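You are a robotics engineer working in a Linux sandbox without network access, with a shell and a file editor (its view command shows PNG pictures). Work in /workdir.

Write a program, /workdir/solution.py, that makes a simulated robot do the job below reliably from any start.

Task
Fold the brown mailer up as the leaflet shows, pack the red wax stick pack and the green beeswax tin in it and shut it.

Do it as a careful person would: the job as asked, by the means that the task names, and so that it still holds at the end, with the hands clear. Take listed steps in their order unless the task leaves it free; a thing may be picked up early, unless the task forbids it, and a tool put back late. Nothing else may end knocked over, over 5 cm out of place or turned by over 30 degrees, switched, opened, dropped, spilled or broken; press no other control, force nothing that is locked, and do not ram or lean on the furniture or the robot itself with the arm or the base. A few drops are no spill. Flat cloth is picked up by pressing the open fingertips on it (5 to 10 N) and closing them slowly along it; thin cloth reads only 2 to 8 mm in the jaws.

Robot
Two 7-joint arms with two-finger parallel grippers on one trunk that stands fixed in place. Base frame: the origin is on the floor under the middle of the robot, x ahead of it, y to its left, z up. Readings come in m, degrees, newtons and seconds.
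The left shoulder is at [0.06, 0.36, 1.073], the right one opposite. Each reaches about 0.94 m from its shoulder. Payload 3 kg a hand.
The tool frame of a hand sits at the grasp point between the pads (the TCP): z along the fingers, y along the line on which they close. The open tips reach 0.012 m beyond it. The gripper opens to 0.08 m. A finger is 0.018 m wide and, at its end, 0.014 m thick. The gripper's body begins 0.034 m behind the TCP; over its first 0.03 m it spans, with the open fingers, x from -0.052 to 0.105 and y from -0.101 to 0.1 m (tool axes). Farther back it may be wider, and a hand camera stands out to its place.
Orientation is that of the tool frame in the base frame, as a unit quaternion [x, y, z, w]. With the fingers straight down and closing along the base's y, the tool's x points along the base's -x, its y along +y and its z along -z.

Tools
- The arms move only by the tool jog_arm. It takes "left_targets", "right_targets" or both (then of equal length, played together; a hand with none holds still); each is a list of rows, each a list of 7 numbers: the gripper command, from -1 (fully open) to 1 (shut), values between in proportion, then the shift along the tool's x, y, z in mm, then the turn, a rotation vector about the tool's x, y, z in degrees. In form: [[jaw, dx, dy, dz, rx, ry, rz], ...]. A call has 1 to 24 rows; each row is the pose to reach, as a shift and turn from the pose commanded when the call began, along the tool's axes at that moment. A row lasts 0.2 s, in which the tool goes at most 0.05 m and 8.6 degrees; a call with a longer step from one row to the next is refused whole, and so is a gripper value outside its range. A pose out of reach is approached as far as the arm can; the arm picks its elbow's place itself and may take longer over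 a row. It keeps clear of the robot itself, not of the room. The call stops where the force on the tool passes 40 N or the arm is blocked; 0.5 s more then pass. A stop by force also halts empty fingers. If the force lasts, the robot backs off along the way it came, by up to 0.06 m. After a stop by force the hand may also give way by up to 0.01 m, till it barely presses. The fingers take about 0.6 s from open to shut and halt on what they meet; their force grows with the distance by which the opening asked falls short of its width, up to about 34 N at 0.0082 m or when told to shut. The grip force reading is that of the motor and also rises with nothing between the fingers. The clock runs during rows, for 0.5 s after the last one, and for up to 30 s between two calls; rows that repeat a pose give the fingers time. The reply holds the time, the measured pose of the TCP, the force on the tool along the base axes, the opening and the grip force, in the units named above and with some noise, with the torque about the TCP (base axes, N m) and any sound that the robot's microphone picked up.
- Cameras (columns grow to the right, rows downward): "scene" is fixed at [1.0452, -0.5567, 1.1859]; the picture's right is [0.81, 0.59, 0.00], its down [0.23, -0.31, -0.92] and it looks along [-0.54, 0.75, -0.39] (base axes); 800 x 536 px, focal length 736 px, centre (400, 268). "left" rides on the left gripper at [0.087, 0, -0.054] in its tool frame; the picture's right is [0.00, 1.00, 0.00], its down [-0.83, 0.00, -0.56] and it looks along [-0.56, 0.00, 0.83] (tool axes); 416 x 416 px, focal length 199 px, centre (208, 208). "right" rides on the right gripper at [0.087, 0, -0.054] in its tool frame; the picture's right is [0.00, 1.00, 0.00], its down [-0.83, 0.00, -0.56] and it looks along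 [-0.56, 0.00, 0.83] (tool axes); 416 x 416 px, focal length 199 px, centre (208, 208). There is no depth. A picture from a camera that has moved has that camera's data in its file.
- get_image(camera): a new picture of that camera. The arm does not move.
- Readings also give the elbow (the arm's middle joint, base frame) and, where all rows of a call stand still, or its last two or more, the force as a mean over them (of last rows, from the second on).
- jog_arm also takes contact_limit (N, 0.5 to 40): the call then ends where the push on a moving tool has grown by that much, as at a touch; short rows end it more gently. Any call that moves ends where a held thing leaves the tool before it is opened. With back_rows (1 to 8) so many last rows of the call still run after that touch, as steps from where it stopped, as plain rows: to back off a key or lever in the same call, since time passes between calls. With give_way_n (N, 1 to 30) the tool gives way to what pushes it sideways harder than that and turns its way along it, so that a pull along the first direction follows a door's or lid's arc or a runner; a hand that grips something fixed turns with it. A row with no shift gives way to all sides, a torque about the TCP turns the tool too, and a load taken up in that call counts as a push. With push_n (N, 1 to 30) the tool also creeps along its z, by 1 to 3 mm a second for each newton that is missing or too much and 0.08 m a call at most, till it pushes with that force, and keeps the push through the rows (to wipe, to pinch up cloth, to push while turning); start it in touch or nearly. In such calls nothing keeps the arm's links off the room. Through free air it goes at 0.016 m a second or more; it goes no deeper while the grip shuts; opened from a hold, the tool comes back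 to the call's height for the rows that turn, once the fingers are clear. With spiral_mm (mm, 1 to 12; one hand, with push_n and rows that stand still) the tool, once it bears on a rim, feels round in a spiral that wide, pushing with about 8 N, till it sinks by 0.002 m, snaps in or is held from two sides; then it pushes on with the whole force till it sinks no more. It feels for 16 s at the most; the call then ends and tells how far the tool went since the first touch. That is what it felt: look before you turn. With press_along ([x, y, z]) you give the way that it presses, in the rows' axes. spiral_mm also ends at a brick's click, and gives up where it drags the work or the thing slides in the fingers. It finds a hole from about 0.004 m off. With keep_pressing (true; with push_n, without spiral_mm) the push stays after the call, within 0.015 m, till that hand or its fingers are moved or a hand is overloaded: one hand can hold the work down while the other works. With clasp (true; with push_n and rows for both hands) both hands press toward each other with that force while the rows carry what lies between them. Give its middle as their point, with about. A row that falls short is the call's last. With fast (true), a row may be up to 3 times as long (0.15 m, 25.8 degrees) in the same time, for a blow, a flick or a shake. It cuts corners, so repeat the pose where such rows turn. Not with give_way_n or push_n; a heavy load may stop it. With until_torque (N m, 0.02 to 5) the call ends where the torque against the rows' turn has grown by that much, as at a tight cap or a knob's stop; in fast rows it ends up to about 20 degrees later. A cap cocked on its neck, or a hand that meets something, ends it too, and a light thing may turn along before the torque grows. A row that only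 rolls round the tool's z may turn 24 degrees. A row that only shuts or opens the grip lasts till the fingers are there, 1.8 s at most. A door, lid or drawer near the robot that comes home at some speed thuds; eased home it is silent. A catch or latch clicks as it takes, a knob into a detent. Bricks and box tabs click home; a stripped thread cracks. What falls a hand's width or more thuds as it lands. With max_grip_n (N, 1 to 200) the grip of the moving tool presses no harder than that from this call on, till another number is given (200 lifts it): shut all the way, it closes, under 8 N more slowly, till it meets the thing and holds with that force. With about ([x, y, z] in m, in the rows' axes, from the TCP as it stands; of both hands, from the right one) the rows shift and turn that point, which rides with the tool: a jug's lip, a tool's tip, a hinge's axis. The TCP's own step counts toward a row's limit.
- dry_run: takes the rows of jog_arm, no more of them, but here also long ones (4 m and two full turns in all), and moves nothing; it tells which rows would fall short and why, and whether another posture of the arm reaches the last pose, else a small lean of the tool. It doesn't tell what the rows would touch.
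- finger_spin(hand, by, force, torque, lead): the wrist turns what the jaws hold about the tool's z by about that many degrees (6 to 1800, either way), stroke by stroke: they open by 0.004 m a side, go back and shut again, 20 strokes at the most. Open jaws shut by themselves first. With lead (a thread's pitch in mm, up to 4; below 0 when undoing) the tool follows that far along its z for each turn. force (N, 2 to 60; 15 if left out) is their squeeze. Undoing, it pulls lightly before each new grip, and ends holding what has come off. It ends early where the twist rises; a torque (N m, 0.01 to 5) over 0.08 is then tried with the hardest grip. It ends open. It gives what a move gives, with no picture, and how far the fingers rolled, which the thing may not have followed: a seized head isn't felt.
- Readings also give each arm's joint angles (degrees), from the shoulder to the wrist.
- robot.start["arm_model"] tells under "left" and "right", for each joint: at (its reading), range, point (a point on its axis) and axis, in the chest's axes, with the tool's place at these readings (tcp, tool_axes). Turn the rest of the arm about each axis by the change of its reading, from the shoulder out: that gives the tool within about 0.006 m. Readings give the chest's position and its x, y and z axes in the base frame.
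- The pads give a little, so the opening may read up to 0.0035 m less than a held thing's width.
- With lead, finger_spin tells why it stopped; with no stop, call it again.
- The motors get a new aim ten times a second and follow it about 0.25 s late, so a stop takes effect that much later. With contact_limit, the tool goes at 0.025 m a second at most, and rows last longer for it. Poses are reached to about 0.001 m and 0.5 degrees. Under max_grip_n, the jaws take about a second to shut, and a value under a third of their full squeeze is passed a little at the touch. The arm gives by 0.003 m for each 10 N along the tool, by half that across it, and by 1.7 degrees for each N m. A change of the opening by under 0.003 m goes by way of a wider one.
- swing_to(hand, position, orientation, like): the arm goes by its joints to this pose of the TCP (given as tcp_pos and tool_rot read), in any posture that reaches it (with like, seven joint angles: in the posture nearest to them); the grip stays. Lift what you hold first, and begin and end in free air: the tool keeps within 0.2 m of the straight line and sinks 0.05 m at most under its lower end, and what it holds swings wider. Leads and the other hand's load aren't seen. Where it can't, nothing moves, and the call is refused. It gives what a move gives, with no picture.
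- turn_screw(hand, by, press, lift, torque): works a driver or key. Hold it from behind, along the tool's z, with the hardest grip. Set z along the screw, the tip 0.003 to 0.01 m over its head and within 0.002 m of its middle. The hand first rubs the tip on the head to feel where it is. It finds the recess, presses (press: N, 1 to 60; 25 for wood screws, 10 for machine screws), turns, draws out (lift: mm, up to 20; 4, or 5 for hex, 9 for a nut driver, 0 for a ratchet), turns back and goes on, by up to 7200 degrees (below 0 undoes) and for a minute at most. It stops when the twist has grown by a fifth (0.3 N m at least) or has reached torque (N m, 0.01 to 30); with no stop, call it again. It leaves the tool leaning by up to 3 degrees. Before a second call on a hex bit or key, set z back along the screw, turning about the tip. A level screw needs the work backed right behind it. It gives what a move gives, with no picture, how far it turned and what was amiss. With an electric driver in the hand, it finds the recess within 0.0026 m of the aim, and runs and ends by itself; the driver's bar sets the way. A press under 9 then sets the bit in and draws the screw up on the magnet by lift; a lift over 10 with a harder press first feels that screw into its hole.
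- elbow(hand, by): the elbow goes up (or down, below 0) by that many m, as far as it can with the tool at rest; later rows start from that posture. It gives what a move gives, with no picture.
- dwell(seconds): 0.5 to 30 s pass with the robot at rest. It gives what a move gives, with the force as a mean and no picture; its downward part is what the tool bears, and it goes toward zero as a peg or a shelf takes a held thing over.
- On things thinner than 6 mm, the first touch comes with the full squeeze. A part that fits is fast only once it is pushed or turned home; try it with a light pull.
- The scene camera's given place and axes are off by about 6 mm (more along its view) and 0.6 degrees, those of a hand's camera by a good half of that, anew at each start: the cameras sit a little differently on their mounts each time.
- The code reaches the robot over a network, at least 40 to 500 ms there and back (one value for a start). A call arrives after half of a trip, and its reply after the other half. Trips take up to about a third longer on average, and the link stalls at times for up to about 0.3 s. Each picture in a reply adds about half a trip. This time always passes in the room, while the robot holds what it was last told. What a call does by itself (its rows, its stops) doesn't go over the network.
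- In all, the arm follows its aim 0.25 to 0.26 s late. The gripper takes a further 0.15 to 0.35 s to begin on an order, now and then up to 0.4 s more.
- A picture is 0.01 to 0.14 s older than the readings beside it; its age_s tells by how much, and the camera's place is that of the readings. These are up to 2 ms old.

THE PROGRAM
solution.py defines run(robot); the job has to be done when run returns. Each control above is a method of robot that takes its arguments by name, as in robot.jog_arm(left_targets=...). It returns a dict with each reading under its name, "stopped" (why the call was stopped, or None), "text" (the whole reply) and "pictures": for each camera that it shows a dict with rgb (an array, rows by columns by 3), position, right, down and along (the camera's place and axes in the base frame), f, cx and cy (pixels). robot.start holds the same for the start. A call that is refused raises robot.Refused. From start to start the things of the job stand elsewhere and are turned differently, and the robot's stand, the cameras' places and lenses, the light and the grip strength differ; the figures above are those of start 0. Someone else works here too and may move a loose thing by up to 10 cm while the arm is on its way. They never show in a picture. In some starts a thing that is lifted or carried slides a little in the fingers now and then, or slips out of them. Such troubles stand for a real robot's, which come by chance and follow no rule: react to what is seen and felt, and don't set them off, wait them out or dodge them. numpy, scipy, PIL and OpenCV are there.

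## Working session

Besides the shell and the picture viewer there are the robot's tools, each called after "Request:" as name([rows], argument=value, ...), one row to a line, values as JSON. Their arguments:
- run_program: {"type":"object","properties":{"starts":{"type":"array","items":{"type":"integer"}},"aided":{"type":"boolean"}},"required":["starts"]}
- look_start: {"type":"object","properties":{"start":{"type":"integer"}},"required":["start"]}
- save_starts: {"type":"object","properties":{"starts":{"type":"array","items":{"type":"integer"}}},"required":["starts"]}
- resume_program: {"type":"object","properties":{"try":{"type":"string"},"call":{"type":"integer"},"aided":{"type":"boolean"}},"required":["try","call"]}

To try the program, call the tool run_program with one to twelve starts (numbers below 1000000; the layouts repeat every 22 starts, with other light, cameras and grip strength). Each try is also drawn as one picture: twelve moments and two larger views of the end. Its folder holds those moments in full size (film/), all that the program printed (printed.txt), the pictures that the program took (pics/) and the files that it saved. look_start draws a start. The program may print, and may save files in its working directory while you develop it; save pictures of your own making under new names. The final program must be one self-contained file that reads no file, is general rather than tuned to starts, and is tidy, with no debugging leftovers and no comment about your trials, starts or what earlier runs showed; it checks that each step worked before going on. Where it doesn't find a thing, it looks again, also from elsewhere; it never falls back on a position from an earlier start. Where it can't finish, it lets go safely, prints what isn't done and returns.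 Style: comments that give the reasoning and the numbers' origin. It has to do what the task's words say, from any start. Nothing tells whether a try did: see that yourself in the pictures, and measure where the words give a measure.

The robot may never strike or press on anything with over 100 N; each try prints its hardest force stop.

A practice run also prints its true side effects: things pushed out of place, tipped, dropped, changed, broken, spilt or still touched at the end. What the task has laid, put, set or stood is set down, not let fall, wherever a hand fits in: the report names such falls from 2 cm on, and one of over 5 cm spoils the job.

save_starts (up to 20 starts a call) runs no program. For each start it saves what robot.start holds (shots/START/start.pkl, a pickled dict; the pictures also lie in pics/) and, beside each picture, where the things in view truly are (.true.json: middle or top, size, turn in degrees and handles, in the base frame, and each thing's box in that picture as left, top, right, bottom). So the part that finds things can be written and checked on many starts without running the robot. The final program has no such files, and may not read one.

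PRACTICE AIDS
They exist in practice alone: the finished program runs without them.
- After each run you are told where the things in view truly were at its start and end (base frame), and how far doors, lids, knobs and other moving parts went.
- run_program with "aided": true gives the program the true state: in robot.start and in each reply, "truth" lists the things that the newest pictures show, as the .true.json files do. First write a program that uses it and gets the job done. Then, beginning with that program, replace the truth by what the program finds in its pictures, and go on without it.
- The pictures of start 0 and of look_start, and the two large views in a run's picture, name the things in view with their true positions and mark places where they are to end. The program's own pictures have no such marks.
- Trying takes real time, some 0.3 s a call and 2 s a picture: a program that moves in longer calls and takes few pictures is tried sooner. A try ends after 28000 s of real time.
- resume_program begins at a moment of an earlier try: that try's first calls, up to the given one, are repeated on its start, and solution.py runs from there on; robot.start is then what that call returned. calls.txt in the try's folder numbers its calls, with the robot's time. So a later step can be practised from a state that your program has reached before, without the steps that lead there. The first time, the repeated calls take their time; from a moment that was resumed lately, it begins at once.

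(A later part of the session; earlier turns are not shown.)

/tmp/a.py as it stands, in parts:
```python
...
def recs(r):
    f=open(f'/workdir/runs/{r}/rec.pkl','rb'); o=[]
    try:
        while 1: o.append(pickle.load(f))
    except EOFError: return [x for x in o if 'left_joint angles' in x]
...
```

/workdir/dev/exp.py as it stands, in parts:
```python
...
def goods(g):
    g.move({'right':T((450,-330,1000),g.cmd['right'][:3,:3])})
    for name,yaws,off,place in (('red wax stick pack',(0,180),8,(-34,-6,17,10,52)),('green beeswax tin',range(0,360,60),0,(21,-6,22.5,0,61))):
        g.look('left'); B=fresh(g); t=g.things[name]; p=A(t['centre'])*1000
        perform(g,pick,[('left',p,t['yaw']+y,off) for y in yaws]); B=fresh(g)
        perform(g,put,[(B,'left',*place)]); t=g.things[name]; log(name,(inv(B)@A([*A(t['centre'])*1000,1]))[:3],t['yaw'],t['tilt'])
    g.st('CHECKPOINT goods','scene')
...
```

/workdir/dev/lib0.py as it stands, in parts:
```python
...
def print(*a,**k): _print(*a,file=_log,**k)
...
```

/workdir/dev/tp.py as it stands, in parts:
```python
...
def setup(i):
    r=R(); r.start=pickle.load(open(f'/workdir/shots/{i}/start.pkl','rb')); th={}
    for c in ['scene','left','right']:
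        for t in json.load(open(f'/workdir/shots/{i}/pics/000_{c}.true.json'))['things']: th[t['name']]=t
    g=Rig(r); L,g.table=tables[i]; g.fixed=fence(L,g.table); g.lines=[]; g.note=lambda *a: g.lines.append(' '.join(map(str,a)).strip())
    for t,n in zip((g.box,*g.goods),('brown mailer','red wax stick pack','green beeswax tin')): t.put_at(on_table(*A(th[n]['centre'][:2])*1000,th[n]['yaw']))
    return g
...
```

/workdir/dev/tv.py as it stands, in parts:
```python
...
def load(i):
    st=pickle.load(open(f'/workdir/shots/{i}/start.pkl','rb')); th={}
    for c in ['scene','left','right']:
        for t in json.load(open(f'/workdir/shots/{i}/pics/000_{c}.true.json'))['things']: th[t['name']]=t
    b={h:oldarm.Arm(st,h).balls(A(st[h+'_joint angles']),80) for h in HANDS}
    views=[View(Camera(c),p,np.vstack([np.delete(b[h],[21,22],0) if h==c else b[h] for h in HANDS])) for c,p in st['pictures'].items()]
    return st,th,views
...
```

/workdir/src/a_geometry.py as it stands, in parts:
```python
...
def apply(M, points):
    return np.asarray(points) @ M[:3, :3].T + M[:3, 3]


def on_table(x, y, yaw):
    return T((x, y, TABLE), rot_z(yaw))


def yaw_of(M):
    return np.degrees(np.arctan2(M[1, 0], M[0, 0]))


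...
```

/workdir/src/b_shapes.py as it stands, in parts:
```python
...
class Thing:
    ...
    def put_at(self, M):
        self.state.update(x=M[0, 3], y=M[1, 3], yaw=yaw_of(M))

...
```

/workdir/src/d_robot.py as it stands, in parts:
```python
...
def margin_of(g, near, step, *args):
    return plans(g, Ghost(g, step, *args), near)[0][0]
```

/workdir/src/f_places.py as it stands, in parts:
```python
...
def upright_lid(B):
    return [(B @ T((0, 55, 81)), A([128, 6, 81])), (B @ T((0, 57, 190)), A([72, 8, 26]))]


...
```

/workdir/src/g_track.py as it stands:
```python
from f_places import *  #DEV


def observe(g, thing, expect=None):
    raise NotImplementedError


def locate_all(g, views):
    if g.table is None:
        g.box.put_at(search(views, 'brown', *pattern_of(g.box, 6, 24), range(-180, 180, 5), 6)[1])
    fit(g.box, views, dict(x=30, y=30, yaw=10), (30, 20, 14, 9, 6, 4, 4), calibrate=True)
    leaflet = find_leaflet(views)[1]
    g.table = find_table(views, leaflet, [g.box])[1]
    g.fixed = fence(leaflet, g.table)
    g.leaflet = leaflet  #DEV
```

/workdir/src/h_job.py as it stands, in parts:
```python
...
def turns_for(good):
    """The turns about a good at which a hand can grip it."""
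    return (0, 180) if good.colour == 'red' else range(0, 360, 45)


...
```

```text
truly, at the start (base frame, m): brown mailer middle [0.552, -0.051, 0.741], turned -50.0 degrees; red wax stick pack middle [0.432, 0.236, 0.748], turned -28.0 degrees; brown mailer inside top [0.555, -0.049, 0.743], turned -50.0 degrees; green beeswax tin middle [0.568, 0.232, 0.749], turned 56.0 degrees; brown mailer left inner wall middle [0.433, 0.092, 0.741], turned to -0.0 degrees (shut 90.0, open 0.0); brown mailer left lid wing middle [0.614, 0.129, 0.741], turned to 0.0 degrees (shut 90.0, open 0.0); brown mailer left back ear middle [0.545, 0.083, 0.741], turned to 0.0 degrees (shut 90.0, open 0.0); brown mailer front wall middle [0.489, -0.103, 0.741], turned to -0.0 degrees (shut 90.0, open 0.0); brown mailer left wall top middle [0.454, 0.067, 0.741], turned to -0.0 degrees (shut 90.0, open 0.0); brown mailer right front ear middle [0.559, -0.185, 0.741], turned to -0.0 degrees (shut 90.0, open 0.0); brown mailer left outer wall middle [0.476, 0.041, 0.741], turned to -0.0 degrees (shut 90.0, open 0.0); brown mailer right outer wall middle [0.628, -0.143, 0.741], turned to -0.0 degrees (shut 90.0, open 0.0); brown mailer right wall top middle [0.65, -0.169, 0.741], turned to -0.0 degrees (shut 90.0, open 0.0); brown mailer left front ear middle [0.421, -0.02, 0.741], turned to -0.0 degrees (shut 90.0, open 0.0); brown mailer right inner wall middle [0.671, -0.194, 0.741], turned to -0.0 degrees (shut 90.0, open 0.0); brown mailer back wall middle [0.615, 0.001, 0.741], turned to -0.0 degrees (shut 90.0, open 0.0)
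truly, at the end (base frame, m): brown mailer middle [0.492, -0.01, 0.742], turned -50.0 degrees; red wax stick pack middle [0.497, 0.177, 0.748], turned -24.0 degrees; brown mailer inside top [0.495, -0.008, 0.743], turned -50.0 degrees; green beeswax tin middle [0.556, 0.272, 0.749], turned 56.0 degrees; brown mailer left lid wing middle [0.465, 0.097, 0.852], turned to 0.3 degrees (shut 90.0, open 0.0); brown mailer left inner wall middle [0.373, 0.133, 0.742], turned to 0.0 degrees (shut 90.0, open 0.0); brown mailer left back ear middle [0.47, 0.109, 0.771], turned to -22.5 degrees (shut 90.0, open 0.0); brown mailer right front ear middle [0.513, -0.132, 0.769], turned to 0.0 degrees (shut 90.0, open 0.0); brown mailer left wall top middle [0.394, 0.107, 0.742], turned to 0.0 degrees (shut 90.0, open 0.0); brown mailer tuck flap middle [0.526, 0.018, 0.929], turned to 1.4 degrees (shut 90.0, open 0.0); brown mailer left outer wall middle [0.416, 0.081, 0.742], turned to 0.0 degrees (shut 90.0, open 0.0); brown mailer front wall middle [0.444, -0.05, 0.77], turned to 69.6 degrees (shut 90.0, open 0.0); brown mailer lid middle [0.529, 0.02, 0.852], turned to 1.0 degrees (shut 90.0, open 0.0); brown mailer right lid wing middle [0.592, -0.056, 0.852], turned to 0.2 degrees (shut 90.0, open 0.0); brown mailer left front ear middle [0.376, 0.033, 0.769], turned to 0.1 degrees (shut 90.0, open 0.0); brown mailer right inner wall middle [0.61, -0.153, 0.741], turned to 0.5 degrees (shut 90.0, open 0.0)
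truly, parts that move: brown mailer left inner wall turns from 90 (shut) to 0 (open) degrees: -0 at the start, -0 to -0 on the way, 0 at the end; brown mailer left lid wing turns from 90 (shut) to 0 (open) degrees: 0 at the start, 0 to 0.4 on the way, 0.3 at the end; brown mailer left back ear turns from 90 (shut) to 0 (open) degrees: 0 at the start, -48.2 to 0.2 on the way, -22.5 at the end; brown mailer front wall turns from 90 (shut) to 0 (open) degrees: -0 at the start, -0.1 to 131.5 on the way, 69.6 at the end; brown mailer left wall top turns from 90 (shut) to 0 (open) degrees: -0 at the start, -0 to -0 on the way, 0 at the end; brown mailer right front ear turns from 90 (shut) to 0 (open) degrees: -0 at the start, -0 to -0 on the way, 0 at the end; brown mailer left outer wall turns from 90 (shut) to 0 (open) degrees: -0 at the start, -0 to 1.7 on the way, 0 at the end; brown mailer right outer wall turns from 90 (shut) to 0 (open) degrees: -0 at the start, -0.1 to 1.7 on the way, 0 at the end
Trouble: the wax stick pack is not in the hand
Trouble: the wax stick pack is out of reach
Trouble: the wax stick pack is out of reach
Trouble: the wax stick pack is out of reach
Trouble: the wax stick pack is out of reach
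Trouble: the wax stick pack is out of reach

start 11: the program ran to its end; ended at 1101 s after 596 calls; force stops 2, the hardest at 40 N; side effects: none; picture: runs/077_start11/film.png
truly, at the start (base frame, m): brown mailer middle [0.447, -0.115, 0.741], turned -70.0 degrees; red wax stick pack middle [0.667, 0.137, 0.748], turned -8.0 degrees; brown mailer inside top [0.451, -0.114, 0.743], turned -70.0 degrees; green beeswax tin middle [0.547, 0.131, 0.749], turned 98.0 degrees; brown mailer right back ear middle [0.56, -0.189, 0.741], turned to 0.0 degrees (shut 90.0, open 0.0); brown mailer right wall top middle [0.499, -0.259, 0.741], turned to -0.0 degrees (shut 90.0, open 0.0); brown mailer right inner wall middle [0.51, -0.29, 0.741], turned to -0.0 degrees (shut 90.0, open 0.0); brown mailer right outer wall middle [0.488, -0.227, 0.741], turned to -0.0 degrees (shut 90.0, open 0.0); brown mailer right lid wing middle [0.634, -0.154, 0.741], turned to 0.0 degrees (shut 90.0, open 0.0); thin shelf board middle [0.645, -0.451, 0.789], turned 0.0 degrees; mailer leaflet middle [0.816, -0.099, 0.887], turned -93.0 degrees; brown mailer right front ear middle [0.408, -0.243, 0.741], turned to -0.0 degrees (shut 90.0, open 0.0); brown mailer back wall middle [0.525, -0.087, 0.741], turned to -0.0 degrees (shut 90.0, open 0.0); brown mailer lid middle [0.6, -0.06, 0.741], turned to -0.0 degrees (shut 90.0, open 0.0); thin shelf board middle [0.645, -0.493, 0.789], turned 0.0 degrees; brown mailer front wall middle [0.371, -0.142, 0.741], turned to 0.0 degrees (shut 90.0, open 0.0)
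truly, at the end (base frame, m): brown mailer middle [0.537, 0.032, 0.741], turned -100.0 degrees; brown mailer left wall top middle [0.552, 0.116, 0.802], turned to 92.2 degrees (shut 90.0, open 0.0); brown mailer left outer wall middle [0.552, 0.119, 0.772], turned to 89.6 degrees (shut 90.0, open 0.0); thin shelf board middle [0.645, -0.451, 0.789], turned 0.0 degrees; brown mailer right wall top middle [0.523, -0.052, 0.802], turned to 90.9 degrees (shut 90.0, open 0.0); thin shelf board middle [0.645, -0.493, 0.789], turned 0.0 degrees; brown mailer front wall middle [0.486, 0.041, 0.772], turned to 89.4 degrees (shut 90.0, open 0.0); brown mailer right outer wall middle [0.523, -0.055, 0.772], turned to 89.5 degrees (shut 90.0, open 0.0); brown mailer right inner wall middle [0.524, -0.048, 0.773], turned to 88.4 degrees (shut 90.0, open 0.0); brown mailer lid middle [0.538, 0.032, 0.8], turned to 91.6 degrees (shut 90.0, open 0.0); thin shelf board middle [0.645, -0.535, 0.789], turned 0.0 degrees; scalloped partition middle [0.645, -0.577, 0.789], turned 90.0 degrees
truly, parts that move: brown mailer right back ear turns from 90 (shut) to 0 (open) degrees: 0 at the start, -48.2 to 157.1 on the way, 89.4 at the end; brown mailer right wall top turns from 90 (shut) to 0 (open) degrees: -0 at the start, -0.9 to 94.1 on the way, 90.9 at the end; brown mailer right inner wall turns from 90 (shut) to 0 (open) degrees: -0 at the start, -0 to 136.9 on the way, 88.4 at the end; brown mailer right outer wall turns from 90 (shut) to 0 (open) degrees: -0 at the start, -0.8 to 90.5 on the way, 89.5 at the end; brown mailer right lid wing turns from 90 (shut) to 0 (open) degrees: 0 at the start, 0 to 171.4 on the way, 100.5 at the end; brown mailer right front ear turns from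 90 (shut) to 0 (open) degrees: -0 at the start, -27.8 to 162.9 on the way, 89.4 at the end; brown mailer back wall turns from 90 (shut) to 0 (open) degrees: -0 at the start, -0 to 153.5 on the way, 91 at the end; brown mailer lid turns from 90 (shut) to 0 (open) degrees: -0 at the start, -2.7 to 91.6 on the way, 91.6 at the end
Trouble: a hand met something

start 13: the program ran to its end; ended at 896 s after 454 calls; force stops 11, the hardest at 53 N; side effects: none; picture: runs/077_start13/film.png
truly, at the start (base frame, m): brown mailer middle [0.432, -0.143, 0.741], turned -73.0 degrees; red wax stick pack middle [0.65, 0.161, 0.748], turned 15.0 degrees; brown mailer inside top [0.436, -0.142, 0.743], turned -73.0 degrees; green beeswax tin middle [0.517, 0.136, 0.749], turned -4.0 degrees; thin shelf board middle [0.645, -0.451, 0.789], turned 0.0 degrees; brown mailer right back ear middle [0.54, -0.223, 0.741], turned to 0.0 degrees (shut 90.0, open 0.0); brown mailer right inner wall middle [0.486, -0.321, 0.741], turned to -0.0 degrees (shut 90.0, open 0.0); brown mailer right wall top middle [0.477, -0.29, 0.741], turned to -0.0 degrees (shut 90.0, open 0.0); brown mailer right outer wall middle [0.467, -0.257, 0.741], turned to -0.0 degrees (shut 90.0, open 0.0); brown mailer right lid wing middle [0.616, -0.191, 0.741], turned to 0.0 degrees (shut 90.0, open 0.0); brown mailer left lid wing middle [0.558, -0.001, 0.741], turned to 0.0 degrees (shut 90.0, open 0.0); thin shelf board middle [0.645, -0.493, 0.789], turned 0.0 degrees; mailer leaflet middle [0.815, -0.137, 0.887], turned -89.0 degrees; brown mailer right front ear middle [0.386, -0.27, 0.741], turned to -0.0 degrees (shut 90.0, open 0.0); brown mailer back wall middle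 [0.511, -0.119, 0.741], turned to -0.0 degrees (shut 90.0, open 0.0); thin shelf board middle [0.645, -0.535, 0.789], turned 0.0 degrees
truly, at the end (base frame, m): brown mailer middle [0.554, 0.028, 0.741], turned -100.0 degrees; red wax stick pack middle [0.789, 0.182, 0.748], turned 0.0 degrees; brown mailer inside top [0.558, 0.027, 0.743], turned -100.0 degrees; green beeswax tin middle [0.676, -0.258, 0.749], turned -3.0 degrees; brown mailer tuck flap middle [0.611, 0.018, 0.929], turned to 1.0 degrees (shut 90.0, open 0.0); brown mailer right lid wing middle [0.592, -0.08, 0.852], turned to 0.1 degrees (shut 90.0, open 0.0); brown mailer lid middle [0.609, 0.018, 0.852], turned to 0.0 degrees (shut 90.0, open 0.0); brown mailer right wall top middle [0.539, -0.056, 0.803], turned to 89.8 degrees (shut 90.0, open 0.0); brown mailer left lid wing middle [0.626, 0.116, 0.852], turned to 0.3 degrees (shut 90.0, open 0.0); brown mailer right inner wall middle [0.54, -0.053, 0.773], turned to 89.6 degrees (shut 90.0, open 0.0); brown mailer right outer wall middle [0.539, -0.06, 0.772], turned to 89.5 degrees (shut 90.0, open 0.0); brown mailer right back ear middle [0.569, -0.061, 0.771], turned to 89.4 degrees (shut 90.0, open 0.0); brown mailer front wall middle [0.501, 0.037, 0.772], turned to 86.7 degrees (shut 90.0, open 0.0); brown mailer back wall middle [0.606, 0.019, 0.772], turned to 87.8 degrees (shut 90.0, open 0.0); brown mailer left wall top middle [0.568, 0.112, 0.803], turned to 88.4 degrees (shut 90.0, open 0.0); brown mailer left inner wall middle [0.568, 0.108, 0.773], turned to 90.9 degrees (shut 90.0, open 0.0)
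truly, parts that move: brown mailer right back ear turns from 90 (shut) to 0 (open) degrees: 0 at the start, -34.2 to 156.8 on the way, 89.4 at the end; brown mailer right inner wall turns from 90 (shut) to 0 (open) degrees: -0 at the start, -0.3 to 128.9 on the way, 89.6 at the end; brown mailer right wall top turns from 90 (shut) to 0 (open) degrees: -0 at the start, -0.9 to 91.5 on the way, 89.8 at the end; brown mailer right outer wall turns from 90 (shut) to 0 (open) degrees: -0 at the start, -0.1 to 90.6 on the way, 89.5 at the end; brown mailer right lid wing turns from 90 (shut) to 0 (open) degrees: 0 at the start, 0 to 0.2 on the way, 0.1 at the end; brown mailer left lid wing turns from 90 (shut) to 0 (open) degrees: 0 at the start, 0 to 0.4 on the way, 0.3 at the end; brown mailer right front ear turns from 90 (shut) to 0 (open) degrees: -0 at the start, -27.8 to 164.8 on the way, 89.4 at the end; brown mailer back wall turns from 90 (shut) to 0 (open) degrees: -0 at the start, -0.1 to 149.9 on the way, 87.8 at the end
Trouble: a hand met something
Trouble: a hand met something
Trouble: a hand met something
Trouble: a hand met something
Trouble: a hand met something

start 14: the program ran to its end; ended at 820 s after 472 calls; force stops 0; side effects: none; picture: runs/077_start14/film.png
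truly, at the start (base frame, m): brown mailer middle [0.472, -0.136, 0.741], turned -105.0 degrees; red wax stick pack middle [0.666, 0.086, 0.748], turned 42.0 degrees; brown mailer inside top [0.475, -0.137, 0.743], turned -105.0 degrees; green beeswax tin middle [0.551, 0.126, 0.749], turned -138.0 degrees; brown mailer right back ear middle [0.521, -0.261, 0.741], turned to 0.0 degrees (shut 90.0, open 0.0); brown mailer right outer wall middle [0.441, -0.251, 0.741], turned to -0.0 degrees (shut 90.0, open 0.0); brown mailer right wall top middle [0.432, -0.284, 0.741], turned to -0.0 degrees (shut 90.0, open 0.0); brown mailer back wall middle [0.551, -0.158, 0.741], turned to -0.0 degrees (shut 90.0, open 0.0); brown mailer left inner wall middle [0.52, 0.043, 0.741], turned to -0.0 degrees (shut 90.0, open 0.0); brown mailer right inner wall middle [0.423, -0.316, 0.741], turned to -0.0 degrees (shut 90.0, open 0.0); brown mailer right lid wing middle [0.603, -0.274, 0.741], turned to 0.0 degrees (shut 90.0, open 0.0); brown mailer left wall top middle [0.511, 0.011, 0.741], turned to -0.0 degrees (shut 90.0, open 0.0); brown mailer right front ear middle [0.366, -0.219, 0.741], turned to -0.0 degrees (shut 90.0, open 0.0); brown mailer lid middle [0.628, -0.179, 0.741], turned to -0.0 degrees (shut 90.0, open 0.0); brown mailer front wall middle [0.393, -0.115, 0.741], turned to 0.0 degrees (shut 90.0, open 0.0); brown mailer left outer wall middle [0.503, -0.021, 0.741], turned to -0.0 degrees (shut 90.0, open 0.0)
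truly, at the end (base frame, m): brown mailer middle [0.466, -0.096, 0.793], turned -79.0 degrees; red wax stick pack middle [0.724, -0.316, 0.748], turned 42.0 degrees; brown mailer inside top [0.468, -0.095, 0.789], turned -79.0 degrees; green beeswax tin middle [0.584, -0.35, 0.749], turned -138.0 degrees; brown mailer left front ear middle [0.478, -0.007, 0.826], turned to 89.4 degrees (shut 90.0, open 0.0); brown mailer left outer wall middle [0.479, -0.003, 0.795], turned to 89.6 degrees (shut 90.0, open 0.0); brown mailer left inner wall middle [0.482, -0.009, 0.795], turned to 99.3 degrees (shut 90.0, open 0.0); brown mailer front wall middle [0.492, -0.09, 0.849], turned to 85.0 degrees (shut 90.0, open 0.0); brown mailer left wall top middle [0.51, 0.0, 0.796], turned to 79.9 degrees (shut 90.0, open 0.0); brown mailer right front ear middle [0.511, -0.175, 0.826], turned to 85.7 degrees (shut 90.0, open 0.0); brown mailer right outer wall middle [0.511, -0.196, 0.794], turned to 52.5 degrees (shut 90.0, open 0.0); brown mailer right wall top middle [0.541, -0.209, 0.796], turned to 33.7 degrees (shut 90.0, open 0.0); brown mailer left lid wing middle [0.559, 0.024, 0.742], turned to 1.3 degrees (shut 90.0, open 0.0); brown mailer right inner wall middle [0.547, -0.179, 0.797], turned to 77.2 degrees (shut 90.0, open 0.0); brown mailer lid middle [0.578, -0.074, 0.742], turned to -0.2 degrees (shut 90.0, open 0.0); brown mailer right lid wing middle [0.597, -0.171, 0.742], turned to 0.3 degrees (shut 90.0, open 0.0)
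truly, parts that move: brown mailer right back ear turns from 90 (shut) to 0 (open) degrees: 0 at the start, -37 to 158.2 on the way, 89.2 at the end; brown mailer right outer wall turns from 90 (shut) to 0 (open) degrees: -0 at the start, -7.5 to 90.5 on the way, 52.5 at the end; brown mailer right wall top turns from 90 (shut) to 0 (open) degrees: -0 at the start, -4.5 to 70.3 on the way, 33.7 at the end; brown mailer back wall turns from 90 (shut) to 0 (open) degrees: -0 at the start, -0.1 to 150.6 on the way, 86.8 at the end; brown mailer left inner wall turns from 90 (shut) to 0 (open) degrees: -0 at the start, -0.4 to 139.8 on the way, 99.3 at the end; brown mailer right inner wall turns from 90 (shut) to 0 (open) degrees: -0 at the start, -3.8 to 137.1 on the way, 77.2 at the end; brown mailer right lid wing turns from 90 (shut) to 0 (open) degrees: 0 at the start, 0 to 0.3 on the way, 0.3 at the end; brown mailer left wall top turns from 90 (shut) to 0 (open) degrees: -0 at the start, -0.7 to 81.3 on the way, 79.9 at the end
Trouble: a hand is held back
Trouble: the mailer has moved
Trouble: there was nothing to press on
Trouble: there was nothing to press on
Trouble: there was nothing to press on

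start 15: the program ran to its end; ended at 920 s after 572 calls; force stops 1, the hardest at 40 N; side effects: none; picture: runs/077_start15/film.png
truly, at the start (base frame, m): brown mailer middle [0.466, -0.142, 0.741], turned -126.0 degrees; red wax stick pack middle [0.536, 0.146, 0.748], turned -35.0 degrees; brown mailer inside top [0.469, -0.145, 0.743], turned -126.0 degrees; green beeswax tin middle [0.384, 0.114, 0.749], turned -52.0 degrees; brown mailer back wall middle [0.532, -0.191, 0.741], turned to -0.0 degrees (shut 90.0, open 0.0); brown mailer lid middle [0.597, -0.238, 0.741], turned to -0.0 degrees (shut 90.0, open 0.0); brown mailer right lid wing middle [0.539, -0.318, 0.741], turned to 0.0 degrees (shut 90.0, open 0.0); brown mailer right back ear middle [0.468, -0.276, 0.741], turned to 0.0 degrees (shut 90.0, open 0.0); brown mailer left lid wing middle [0.656, -0.158, 0.741], turned to 0.0 degrees (shut 90.0, open 0.0); brown mailer tuck flap middle [0.659, -0.283, 0.741], turned to -0.0 degrees (shut 90.0, open 0.0); brown mailer left back ear middle [0.594, -0.103, 0.741], turned to 0.0 degrees (shut 90.0, open 0.0); brown mailer right outer wall middle [0.396, -0.238, 0.741], turned to -0.0 degrees (shut 90.0, open 0.0); brown mailer left outer wall middle [0.536, -0.046, 0.741], turned to -0.0 degrees (shut 90.0, open 0.0); brown mailer right wall top middle [0.376, -0.266, 0.741], turned to -0.0 degrees (shut 90.0, open 0.0); brown mailer front wall middle [0.4, -0.094, 0.741], turned to 0.0 degrees (shut 90.0, open 0.0); brown mailer left wall top middle [0.556, -0.019, 0.741], turned to -0.0 degrees (shut 90.0, open 0.0)
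truly, at the end (base frame, m): brown mailer right wall top middle [0.511, -0.115, 0.803], turned to 89.0 degrees (shut 90.0, open 0.0); brown mailer right outer wall middle [0.511, -0.118, 0.772], turned to 89.5 degrees (shut 90.0, open 0.0); thin shelf board middle [0.645, -0.451, 0.789], turned 0.0 degrees; brown mailer left wall top middle [0.514, 0.055, 0.802], turned to 92.1 degrees (shut 90.0, open 0.0); thin shelf board middle [0.645, -0.493, 0.789], turned 0.0 degrees; brown mailer left outer wall middle [0.514, 0.059, 0.772], turned to 89.6 degrees (shut 90.0, open 0.0); brown mailer lid middle [0.513, -0.03, 0.8], turned to 91.4 degrees (shut 90.0, open 0.0); brown mailer left inner wall middle [0.514, 0.051, 0.773], turned to 87.2 degrees (shut 90.0, open 0.0); brown mailer front wall middle [0.461, -0.029, 0.772], turned to 89.2 degrees (shut 90.0, open 0.0); thin shelf board middle [0.645, -0.535, 0.789], turned 0.0 degrees; scalloped partition middle [0.645, -0.577, 0.789], turned 90.0 degrees
truly, parts that move: brown mailer back wall turns from 90 (shut) to 0 (open) degrees: -0 at the start, -0.1 to 150.1 on the way, 91.2 at the end; brown mailer lid turns from 90 (shut) to 0 (open) degrees: -0 at the start, -2.7 to 91.4 on the way, 91.4 at the end; brown mailer right lid wing turns from 90 (shut) to 0 (open) degrees: 0 at the start, 0 to 171.9 on the way, 100.4 at the end; brown mailer right back ear turns from 90 (shut) to 0 (open) degrees: 0 at the start, -35 to 157.5 on the way, 89.4 at the end; brown mailer left lid wing turns from 90 (shut) to 0 (open) degrees: 0 at the start, 0 to 172 on the way, 100.5 at the end; brown mailer tuck flap turns from 90 (shut) to 0 (open) degrees: -0 at the start, -0 to 115.5 on the way, 88.2 at the end; brown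 mailer left back ear turns from 90 (shut) to 0 (open) degrees: 0 at the start, -35 to 158 on the way, 89.4 at the end; brown mailer right outer wall turns from 90 (shut) to 0 (open) degrees: -0 at the start, -0.1 to 90.5 on the way, 89.5 at the end
Trouble: the beeswax tin is not in the hand
Trouble: the mailer is out of reach
```

```bash
cd /workdir; sort -k2 -n /tmp/mem.txt | tail -1
cd runs; for s in 0 2 4 14; do echo == $s; grep -v -E "routes|CHECK|spot|here" 077_start$s/log.txt | grep -B7 -m1 "TROUBLE a hand is held" | sed -E 's/ (l|r)\((2[0-9][0-9]|-2[0-9][0-9]|-?1[78][0-9])[^)]*\|-?[01],-?[01],-?[01]\)//' | cut -c1-210; done; tail -qn1 077_*/log.txt | tr '\n' ' '
```

```text
01:45:03 1609 0.82
== 0
[369] 608s bear 16.8 c0 r(69,-21,17|1,-3,9) rwt=59 riw=121 box(-19,-1,0) t23
[370] 610s bear 16.7 c0 r(69,-21,17|1,0,14)  box(-19,-1,0) t23
[371] 612s bear 16.7 c0 r(69,-21,17|2,-2,21)  box(-19,-1,0) t24
[372] 613s bear 16.8 c0 r(69,-20,17|0,-3,27) rwt=60 riw=119 box(-19,-1,0) t24
[373] 614s held back (np.float64(14.687294842615058), np.float64(0.6602037710072004)) [-21.2  52.8  46.3 109.2 -56.   43.5  33.8] t: 614.4
left_tcp_pos: [0.5104, 0.1129, 0.8543]
left_tool_rot: [-0.206, 0.978, - r(69,-20,17|-0,-1,29)  box(-19,-1,0) t24
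TROUBLE a hand is held back
== 2
[342] 609s bear 10.6 c0 l(-69,-22,21|-2,-2,11) B=88 row=-4 rwt=2 riw=1 box(16,2,0) t1
[343] 610s bear 10.5 c0 l(-69,-22,21|-2,-1,17) liw=119 row=-5 box(17,3,0) t1
[344] 612s bear 10.7 c0 l(-69,-22,20|-3,0,20) lwt=70 liw=108 row=-6 box(17,3,0) t2
[345] 613s bear 10.7 c0 l(-69,-22,20|-2,-0,26)  box(17,3,0) t2
[346] 614s held back (np.float64(14.049332308519972), np.float64(0.7687427536599865)) [ 77.2  42.8 -32.9 114.5  40.4  34.   51.8] t: 614.5
left_tcp_pos: [0.4914, -0.0436, 0.7717]
left_tool_rot: [-0.301, 0.954,  l(-69,-22,20|-2,-1,27)  box(17,3,0) t2
TROUBLE a hand is held back
== 4
[379] 747s bear 16.1 c0 r(69,-21,18|-2,3,9)  box(-20,-2,-0) t22
[380] 749s bear 15.4 c0 r(69,-20,18|0,-7,19)  box(-21,-1,-0) t22
[381] 751s bear 15.4 c0 r(68,-20,18|1,5,24)  box(-21,-1,-0) t22
[382] 753s bear 15.4 c0 r(68,-20,18|1,-3,26)  box(-21,-1,-0) t22
[383] 754s held back (np.float64(14.396185221691322), np.float64(0.7365018097627913)) [-14.5  56.2  46.7 102.8 -55.6  46.6  45.9] t: 754.5
left_tcp_pos: [0.5488, 0.1832, 0.8552]
left_tool_rot: [-0.131, 0.991, 0 r(68,-20,18|-0,-0,27) rwt=60 box(-21,-1,-0) t22
TROUBLE a hand is held back
== 14
[375] 687s bear 18.0 c0 r(71,-21,16|2,1,16) rwt=59 riw=120 box(-16,-1,0) t26
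[376] 689s bear 18.1 c0 r(71,-21,16|-0,-1,20)  box(-16,-1,0) t26
[377] 690s bear 18.1 c0 r(71,-21,16|1,-2,27) rwt=61 riw=119 box(-16,-2,0) t27
[378] 692s bear 18.1 c0 r(71,-21,16|0,1,27)  box(-16,-2,0) t27
[379] 693s held back (np.float64(14.079636131090776), np.float64(0.8134079589168042)) [ 146.1  -64.5 -116.9  118.6  -77.7   54.9   79.7] t: 693.1
left_tcp_pos: [0.5602, 0.1622, 0.8547]
left_tool_rot: [0.045, 0.999, 0. r(71,-21,16|2,0,32) rwt=63 riw=117 box(-16,-2,0) t27
TROUBLE a hand is held back
real 1404 cpu 54 real 688 cpu 47 real 2112 cpu 49 real 1740 cpu 42 real 1554 cpu 49 real 1849 cpu 53 real 1499 cpu 95 real 1511 cpu 47 real 1621 cpu 50 real 2076 cpu 59 
```

```bash
cd /workdir/runs; for s in 0 4 14 7 11; do echo == $s; awk '/== roll_side/{n++} n==2' 077_start$s/log.txt | grep -E "3/4|level|down|bear|click|STOP" | head -6 | sed -E 's/ l\([^)]*\)//; s/^\[[0-9]+\] [0-9]+s //' | cut -c1-130; done; echo == 2; awk '/== square/{n++} n==1' 077_start2/log.txt | grep -E "up|3/4|level|down|bear|click|STOP|after" | head -8 | sed -E 's/^\[[0-9]+\] [0-9]+s //' | cut -c1-150; ls 077_start0/film | tr '\n' ' '
```

```text
== 0
3/4 r(122,-22,72|1,-1,0) row=66 rwt=9 riw=63 box(3,1,0)
level r(73,-22,54|1,2,3) row=90 rwt=13 riw=86 box(3,1,0)
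down r(70,-22,25|-0,-0,-0) lfe=89 row=87 rwt=8 riw=129 box(-0,2,0)
bear 17.3 c0 r(70,-21,17|0,0,3) B=64 row=90 rwt=56 riw=123 box(-18,-1,0) t24
bear 16.8 c0 r(69,-21,17|1,-3,9) rwt=59 riw=121 box(-19,-1,0) t23
bear 16.7 c0 r(69,-21,17|1,0,14)  box(-19,-1,0) t23
== 4
3/4 r(121,-22,73|1,-1,2) row=66 rwt=9 riw=62 box(1,2,-0)
level r(72,-20,52|2,-1,3) row=90 rwt=12 riw=90 box(1,2,-0)
down r(69,-22,24|-1,0,-0) lfe=89 rfe=89 row=87 rwt=8 riw=129 box(-0,2,-0)
bear 16.4 c0 r(68,-21,18|0,-3,7) F=86 B=67 lbe=89 row=90 rwt=59 riw=121 box(-20,-1,-0) t22
bear 16.1 c0 r(69,-21,18|-2,3,9)  box(-20,-2,-0) t22
bear 15.4 c0 r(69,-20,18|0,-7,19)  box(-21,-1,-0) t22
== 14
3/4 r(122,-21,73|2,0,1) row=65 rwt=9 riw=61 box(1,1,0)
level r(72,-22,53|0,-0,1) row=90 rwt=12 riw=88 box(1,1,0)
down r(69,-22,25|-0,-1,-1) lfe=89 rfe=89 row=87 rwt=8 riw=129 box(-0,3,0)
bear 28.3 c0 r(70,-21,17|2,-1,5) B=60 row=90 rwt=40 box(-12,-2,0) t27
bear 19.6 c0 r(71,-21,17|4,-2,11) rwt=53 riw=124 box(-15,-1,0) t26
bear 18.0 c0 r(71,-21,16|2,1,16) rwt=59 riw=120 box(-16,-1,0) t26
== 7
3/4 r(120,-23,71|1,-1,2) row=65 rwt=10 riw=67 box(3,1,-0)
level r(74,-23,53|1,-0,1) rbe=90 row=90 rwt=12 riw=88 box(3,2,-0)
down r(69,-22,25|-0,0,-0) lfe=89 rfe=89 row=87 rwt=8 riw=129 box(-0,2,-0)
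bear 9.1 c0 r(69,-22,22|-1,-0,12) row=90 rwt=61 riw=119 box(-16,2,-0)
bear 9.1 c0 r(69,-22,21|1,-2,15)  box(-16,2,-0)
bear 9.0 c0 r(70,-22,20|-0,-4,23) rwt=72 riw=109 box(-16,2,-0)
== 11
3/4 r(122,-23,73|2,1,2) row=65 rwt=9 riw=63 box(2,1,-0)
level r(72,-22,55|4,-0,4) row=90 rwt=13 riw=85 box(2,1,-0)
down r(69,-22,26|0,1,-0) lfe=89 rfe=89 row=87 rwt=9 riw=128 box(-1,3,-0)
bear 30.5 c0 r(70,-23,17|1,1,2) B=62 row=90 rwt=36 riw=131 box(-12,-3,-0) t27
bear 20.7 c0 r(70,-20,16|3,-2,9) rwt=52 riw=125 box(-16,-1,-0) t27
bear 17.9 c0 r(69,-21,16|3,2,14) rwt=59 riw=120 box(-18,-2,-0) t26
== 2
front up l(-159,-0.6,5.7|-3,1,24) r(35,-65,45|-0,-0,-0) F=87 box(0,0,0)
back up l(-159,-0.6,5.7|-3,1,24) r(25,64,196|0,-0,-0) B=90 box(0,0,0)
after l(-160,0.5,99|-1,0,-0) r(25,94,246|0,0,0)  box(0,0,0)
3/4 l(-121,-23,80|-1,0,-0) r(161,1.5,5.8|4,-2,19) B=87 low=58 lwt=9 liw=69 row=3 box(2,1,0) t3
level l(-71,-23,54|-0,2,2) r(161,1.4,5.8|4,-3,20) B=90 lbe=90 low=90 lwt=12 liw=88 row=-0 box(2,1,0)
down l(-69,-23,25|0,-0,0) r(206,0.5,47|0,-1,1) lfe=89 low=87 lwt=8 liw=128 box(0,2,0)
bear 35.3 c0 l(-69,-23,21|-3,-2,13) r(206,0.4,48|0,0,0) B=75 low=90 lwt=12 liw=140 row=-10 rwt=-4 riw=-4 box(9,0,0) t14
bear 34.8 c0 l(-69,-23,21|-4,-1,17) r(206,0.3,48|-0,0,0) lwt=14 row=-12 box(10,1,0) t15
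00_0s.png 01_50s.png 02_110s.png 03_150s.png 04_252s.png 05_341s.png 06_414s.png 07_456s.png 08_552s.png 09_624s.png 10_653s.png 11_658s.png 
```

```bash
cd /workdir; for s in 4 14 11 2; do ls runs/077_start$s/film | tr '\n' ' '; echo; done; awk '/== roll_side/{n++} n==2' runs/077_start11/log.txt | grep -E "bear|click|STOP|after|TROUBLE" | sed -n 4,9p | sed -E 's/ l\([^)]*\)//' | cut -c1-130; python3 - <<'E'
import pickle
r=pickle.load(open('runs/077_start0/recs.pkl','rb')); print([ (x['n'],x['things']['brown mailer']) for x in r if x['n']>373][0])
E
```

```text
00_0s.png 01_78s.png 02_120s.png 03_207s.png 04_341s.png 05_466s.png 06_513s.png 07_596s.png 08_724s.png 09_787s.png 10_803s.png 11_813s.png 
00_0s.png 01_79s.png 02_146s.png 03_209s.png 04_332s.png 05_444s.png 06_515s.png 07_630s.png 08_724s.png 09_769s.png 10_797s.png 11_820s.png 
00_0s.png 01_106s.png 02_188s.png 03_383s.png 04_494s.png 05_592s.png 06_732s.png 07_884s.png 08_907s.png 09_977s.png 10_1031s.png 11_1101s.png 
00_0s.png 01_62s.png 02_123s.png 03_169s.png 04_243s.png 05_393s.png 06_433s.png 07_524s.png 08_624s.png 09_657s.png 10_725s.png 11_736s.png 
[421] 803s bear 17.9 c0 r(70,-21,16|-1,-0,18)  box(-18,-2,-0) t27
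[422] 805s bear 17.9 c0 r(69,-21,16|4,-1,29) rwt=61 riw=119 box(-18,-2,-0) t27
[423] 807s bear 18.2 c0 r(69,-21,16|0,1,27)  box(-18,-2,-0) t27
[424] 808s bear 18.2 c0 r(69,-21,16|-0,-0,30)  box(-18,-2,-0) t27
[425] 810s bear 18.2 c0 r(69,-20,16|0,-1,30) rwt=63 riw=117 box(-18,-2,-0) t27
[431] 822s bear 10.3 c0 r(68,-21,21|4,-2,12) B=89 rwt=61 box(-16,2,-0)
(382, {'name': 'brown mailer', 'centre': [0.603, -0.038, 0.745], 'size': [0.176, 0.103, 0.003], 'yaw': -66.0, 'tilt': 2, 'foot_top_z': [0.74, 0.749], 't': None})
```

```bash
cd /workdir/runs; for s in 3 10 15 13; do echo == $s; grep -v -E "routes|CHECK|spot|here" 077_start$s/log.txt | grep -B4 -m1 "TROUBLE" | sed -E 's/\(the readings are from after the stop\)//' | cut -c1-150; done; grep -B5 -A2 TROUBLE 077_start11/log.txt | cut -c1-130;  grep -h -E "on rim|closed| 68 |pressed|tidied|END" 077_start{7,11}/log.txt | cut -c1-140
```

```text
== 3
[54] == set_aside m26 ['left', 0, 12] [356. 145.   0.] real 247
  [61] STOP stopped in row 4 (left hand): limit at 42 N 
  [64] STOP stopped in row 1 (left hand): limit at 40 N 
[66] 119s grip 1.4 l(-0.4,-0.4,6.9|0,-0,0)  box(199,-100,-53)
TROUBLE the beeswax tin is not in the hand
== 10
[126] 255s 152 l(-0.2,15,23|-4,4,11) r(177,7.3,5.8|-1,-8,24) B=154 lbe=-48 low=0 rbe=-48 box(0,0,1)
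[132] 263s after l(1.8,151,269|0,-0,0) r(176,6.1,97|1,0,-1) B=91 lbe=-22 rbe=-22 box(0,0,1)
[132] == set_aside m23 ['left', 0, 26] [432. 236. -28.] real 570
[141] 280s grip 0.1 l(1.2,-0.1,4.1|0,0,-0)  box(168,-189,-22)
TROUBLE the wax stick pack is not in the hand
== 15
[49] 109s grip 43.5 r(449,-272,6.1|-1,0,1)  box(109,-276,-91)
   aside red now 21 then 21 apart 487 edge 56
[54] == set_aside m23 ['left', 0, 12] [384. 114.   0.] real 279
[63] 128s grip 0.0 l(-0.2,0.1,5.9|0,-0,-0)  box(83,-257,-126)
TROUBLE the beeswax tin is not in the hand
== 13
[387] 789s after l(-180,-22,104|-0,-0,0) r(70,-23,99|1,1,1) B=88 rwt=90 box(-16,4,-0)
[390] == pick_up m20 ['left', 0] [789. 182.   0.] real 1595
  [393] STOP stopped in row 4 (left hand): limit at 40 N 
  [395] STOP stopped in row 1 (left hand): limit at 40 N 
TROUBLE a hand met something
[44] == slide_blank m35 ['left', (270, 270)] [ 447. -115.  -70.] real 228
  routes [('left', 68, 0, 0), ('right', 50, 0, 0)]
[59] 127s caged l(-147,63,0.7|1,-2,1) r(147,-63,0.9|-0,-0,1)  box(0,0,0)
  [60] STOP stopped in row 23 (right hand): limit at 40 N 
  [62] STOP stopped in row 22 (right hand): limit at 40 N 
TROUBLE a hand met something
[71] == slide_blank m42 ['left', (270, 270)] [490. -53. -54.] real 318
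  routes [('left', 108, 0, 0), ('right', 108, 0, 0)]
[507] 934s on rim l(-21,92,217|-1,0,3) r(82,-9.8,72|0,-1,21)  box(0,0,-0)
[510] 943s closed l(-21,41,154|1,-1,3) r(82,-9.5,72|-0,-1,20) B=86 lid=5 T=106 liw=88 box(0,1,-0)
[517] 956s 68 l(-19,-26,83|-0,-0,3) r(82,-9.0,72|1,0,4) B=91 lid=70 T=113 lwt=90 liw=90 box(1,7,-1)
[526] 974s pressed l(-20,-40,61|-2,-3,11) r(82,-9.0,72|0,0,4) lid=92 T=87 box(0,1,2)
[528] 979s tidied l(-20,-87,48|-1,-1,1) r(82,-9.0,72|-0,0,4) F=88 box(1,4,1)
[539] 992s END  box(1,4,1)
[564] 1042s on rim l(-82,-9.5,72|0,0,20) r(21,99,217|3,0,4)  box(-1,-0,-0)
[567] 1051s closed l(-83,-9.4,72|0,0,20) r(19,41,153|-0,-1,3) B=86 lid=4 T=109 rwt=93 box(-1,-0,-0)
[573] 1060s 68 l(-82,-9.3,72|0,1,20) r(20,-27,85|-1,-2,3) B=91 lid=65 T=114 riw=88 box(-1,-0,-0)
[584] 1081s pressed l(-83,-9.2,72|-0,1,19) r(20,-40,61|5,-2,12) lid=92 T=88 rwt=91 box(-1,-0,-0)
[586] 1087s tidied l(-83,-9.2,72|0,0,20) r(19,-89,49|1,-5,0) F=89 box(-1,-0,-0)
[596] 1099s END  box(-1,-0,-0)
```

```bash
cd /workdir
sed -n '390,397p' runs/077_start13/calls.txt | tr '\n' ';'; grep -A12 "^\[390\] ==" runs/077_start13/log.txt | cut -c1-150; ls runs/077_start13/film | tail -4 | tr '\n' ' '; dev/M 077_start13 3 .9 f09 f10 f11
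```

```text
390 792.8 s get_image;391 794.7 s jog_arm;392 800.0 s swing_to;393 801.9 s jog_arm;394 805.9 s jog_arm;395 807.2 s jog_arm;396 808.3 s jog_arm;397 810.2 s jog_arm;[390] == pick_up m20 ['left', 0] [789. 182.   0.] real 1595
  routes [('left', 55, 70, 140), ('right', 36, 70, 0)]
  [393] STOP stopped in row 4 (left hand): limit at 40 N 
  [395] STOP stopped in row 1 (left hand): limit at 40 N 
TROUBLE a hand met something
[404] == pick_up m20 ['left', 0] [789. 182.   0.] real 1628
  routes [('left', 64, 140, 140), ('right', 72, 70, 0)]
  [407] STOP stopped in row 4 (left hand): limit at 40 N 
  [409] STOP stopped in row 1 (left hand): limit at 40 N 
TROUBLE a hand met something
[418] == pick_up m20 ['left', 0] [789. 182.   0.] real 1658
  routes [('left', 64, 140, 140), ('right', 50, 0, 0)]
  [421] STOP stopped in row 4 (left hand): limit at 40 N 
08_675s.png 09_790s.png 10_878s.png 11_896s.png 
```

View /workdir/pics/v.png

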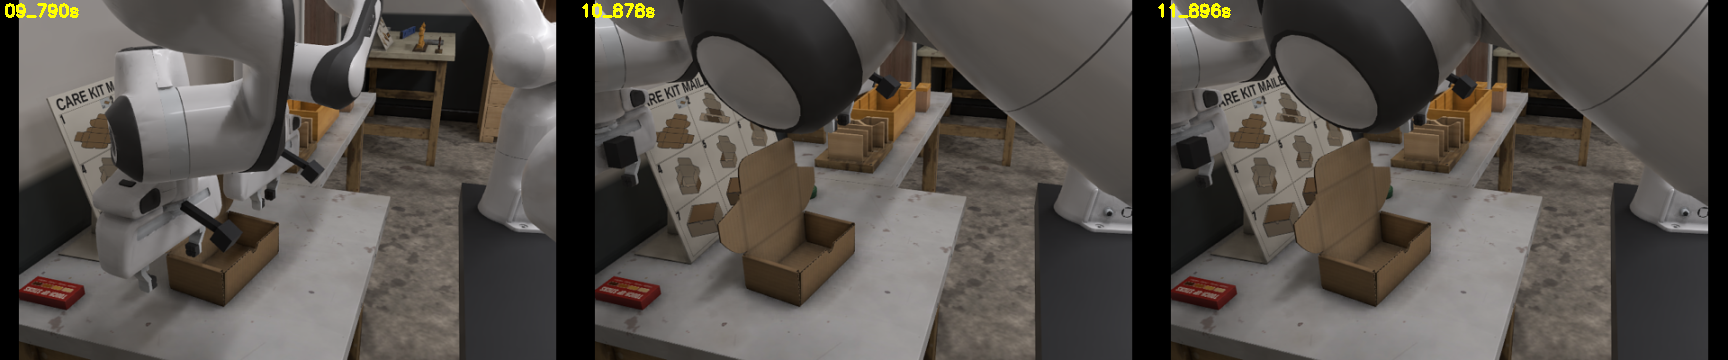

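```bash
cd /workdir; grep -E "== set_aside|aside (red|green)" runs/077_start13/log.txt | cut -c1-100; cd dev; cat > t10.py <<'E'
from tp import *
from h_job import *
c=pickle.load(open('/workdir/runs/077_start13/cp12.pkl','rb')); t=c['table']; print('table',t[:2,3],yaw_of(t),'back edge x',apply(t,(-250,285,0)),'leaflet',c['leaflet'][:2,3],yaw_of(c['leaflet']))
for s in (0,2,3,4,7,10,11,13,14,15):
    c=pickle.load(open(f'/workdir/runs/077_start{s}/cp0.pkl','rb')); t=c['table']; print(s,t[:2,3],round(yaw_of(t)),(inv(t)@c['leaflet'])[:2,3],round(yaw_of(c['leaflet'])))
# start 3: why out of reach
g=setup(3); c=pickle.load(open('/workdir/runs/077_start3/cp12.pkl','rb')); g.fixed=c['fixed']; g.table=c['table']; tin=g.goods[1]; tin.put_at(on_table(312,208,0)); B=on_table(599,46,-75)
for h in HANDS: print(h,round(margin_of(g,upright_lid(B),lay_in,B,tin,h,-1,[0])),[round(margin_of(g,[],pick_up,tin.pose,tin,h,t)) for t in turns_for(tin)])
E
python3 t10.py; grep -A3 -E "== (pick_up|lay_in)" ../runs/077_start3/log.txt | cut -c1-120 | head -14; tail -7 ../runs/077_start3/log.txt | cut -c1-120
```

```text
[13] == set_aside m20 ['left', 0, 12] [650. 161.  15.] real 121
   aside red now 19 then 17 apart 191 edge 34
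[28] == set_aside m23 ['right', 45, 12] [517. 136.   0.] real 168
   aside green now 24 then 24 apart 387 edge 87
table [594. -66.] -90.5 back edge x [881. 182. 740.] leaflet [ 754. -148.] -89.0
0 [691. 103.] -46 [-46. 136.] -45
2 [652.  73.] -45 [-58. 144.] -42
3 [673. 154.] -46 [ 67. 184.] -46
4 [701. 132.] -43 [104. 165.] -46
7 [625.  91.] -48 [-55. 137.] -42
10 [643.  96.] -51 [  4. 180.] -48
11 [604. -60.] -86 [ 51. 147.] -94
13 [594. -66.] -90 [ 81. 161.] -89
14 [ 631. -106.] -96 [-54. 170.] -93
15 [613. -82.] -101 [-76. 133.] -90
left 14 [8, 8, 8, 8, 8, -99, 8, 8]
right 14 [-6, -6, -6, -7, -6, -6, -6, -6]
[389] == pick_up m26 ['left', 0] [559. 335.  68.] real 1327
  routes [('left', 35, 0, 0), ('right', 120, 140, 0)]
[398] 665s grip 43.4 l(8.1,-0.6,5.6|-0,-0,-0)  box(-253,-145,-143)
[399] 666s grip 43.4 l(8.9,0.0,106|1,-0,-2)  box(-253,-145,-143)
[399] == lay_in m14 ['left', -1] [599.  46. -75.] real 1352
  routes [('left', 56, 0, 210)]
   in hand [-7.8 -0.9  5.3] 10
[404] 672s grip 43.4 l(-34,-6.1,124|1,-1,0)  box(0,0,-0)
--
[414] == pick_up m8 ['left', 135] [312. 208.   0.] real 1392
  routes [('left', 34, 140, 0)]
  swing refused [-27.5  33.5  69.1 103.2 -38.   76.6  68.4] [-85.3  70.4  94.  167.8 -81.8  71.7  36.8]
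  swing refused [-55.8  48.4  80.3 135.8 -57.4  71.2  51.2] [-85.3  70.4  94.  167.8 -81.8  71.7  36.8]
--
  swing refused [-99.5  66.  108.  164.  -66.8  72.7  21.7] [-96.   67.1 104.5 164.9 -70.6  72.4 -19.5]
  swing refused [-99.5  66.  108.  164.  -66.8  72.7  21.7] [-97.7  66.5 106.3 164.5 -68.7  72.6   1.1]
TROUBLE the beeswax tin is out of reach
  routes [('left', 157, 0, 0), ('right', 260, 0, 0)]
GAVE UP Stop('the beeswax tin could not be packed')
[452] 744s END  box(287,-162,-75)
real 1511 cpu 47
```

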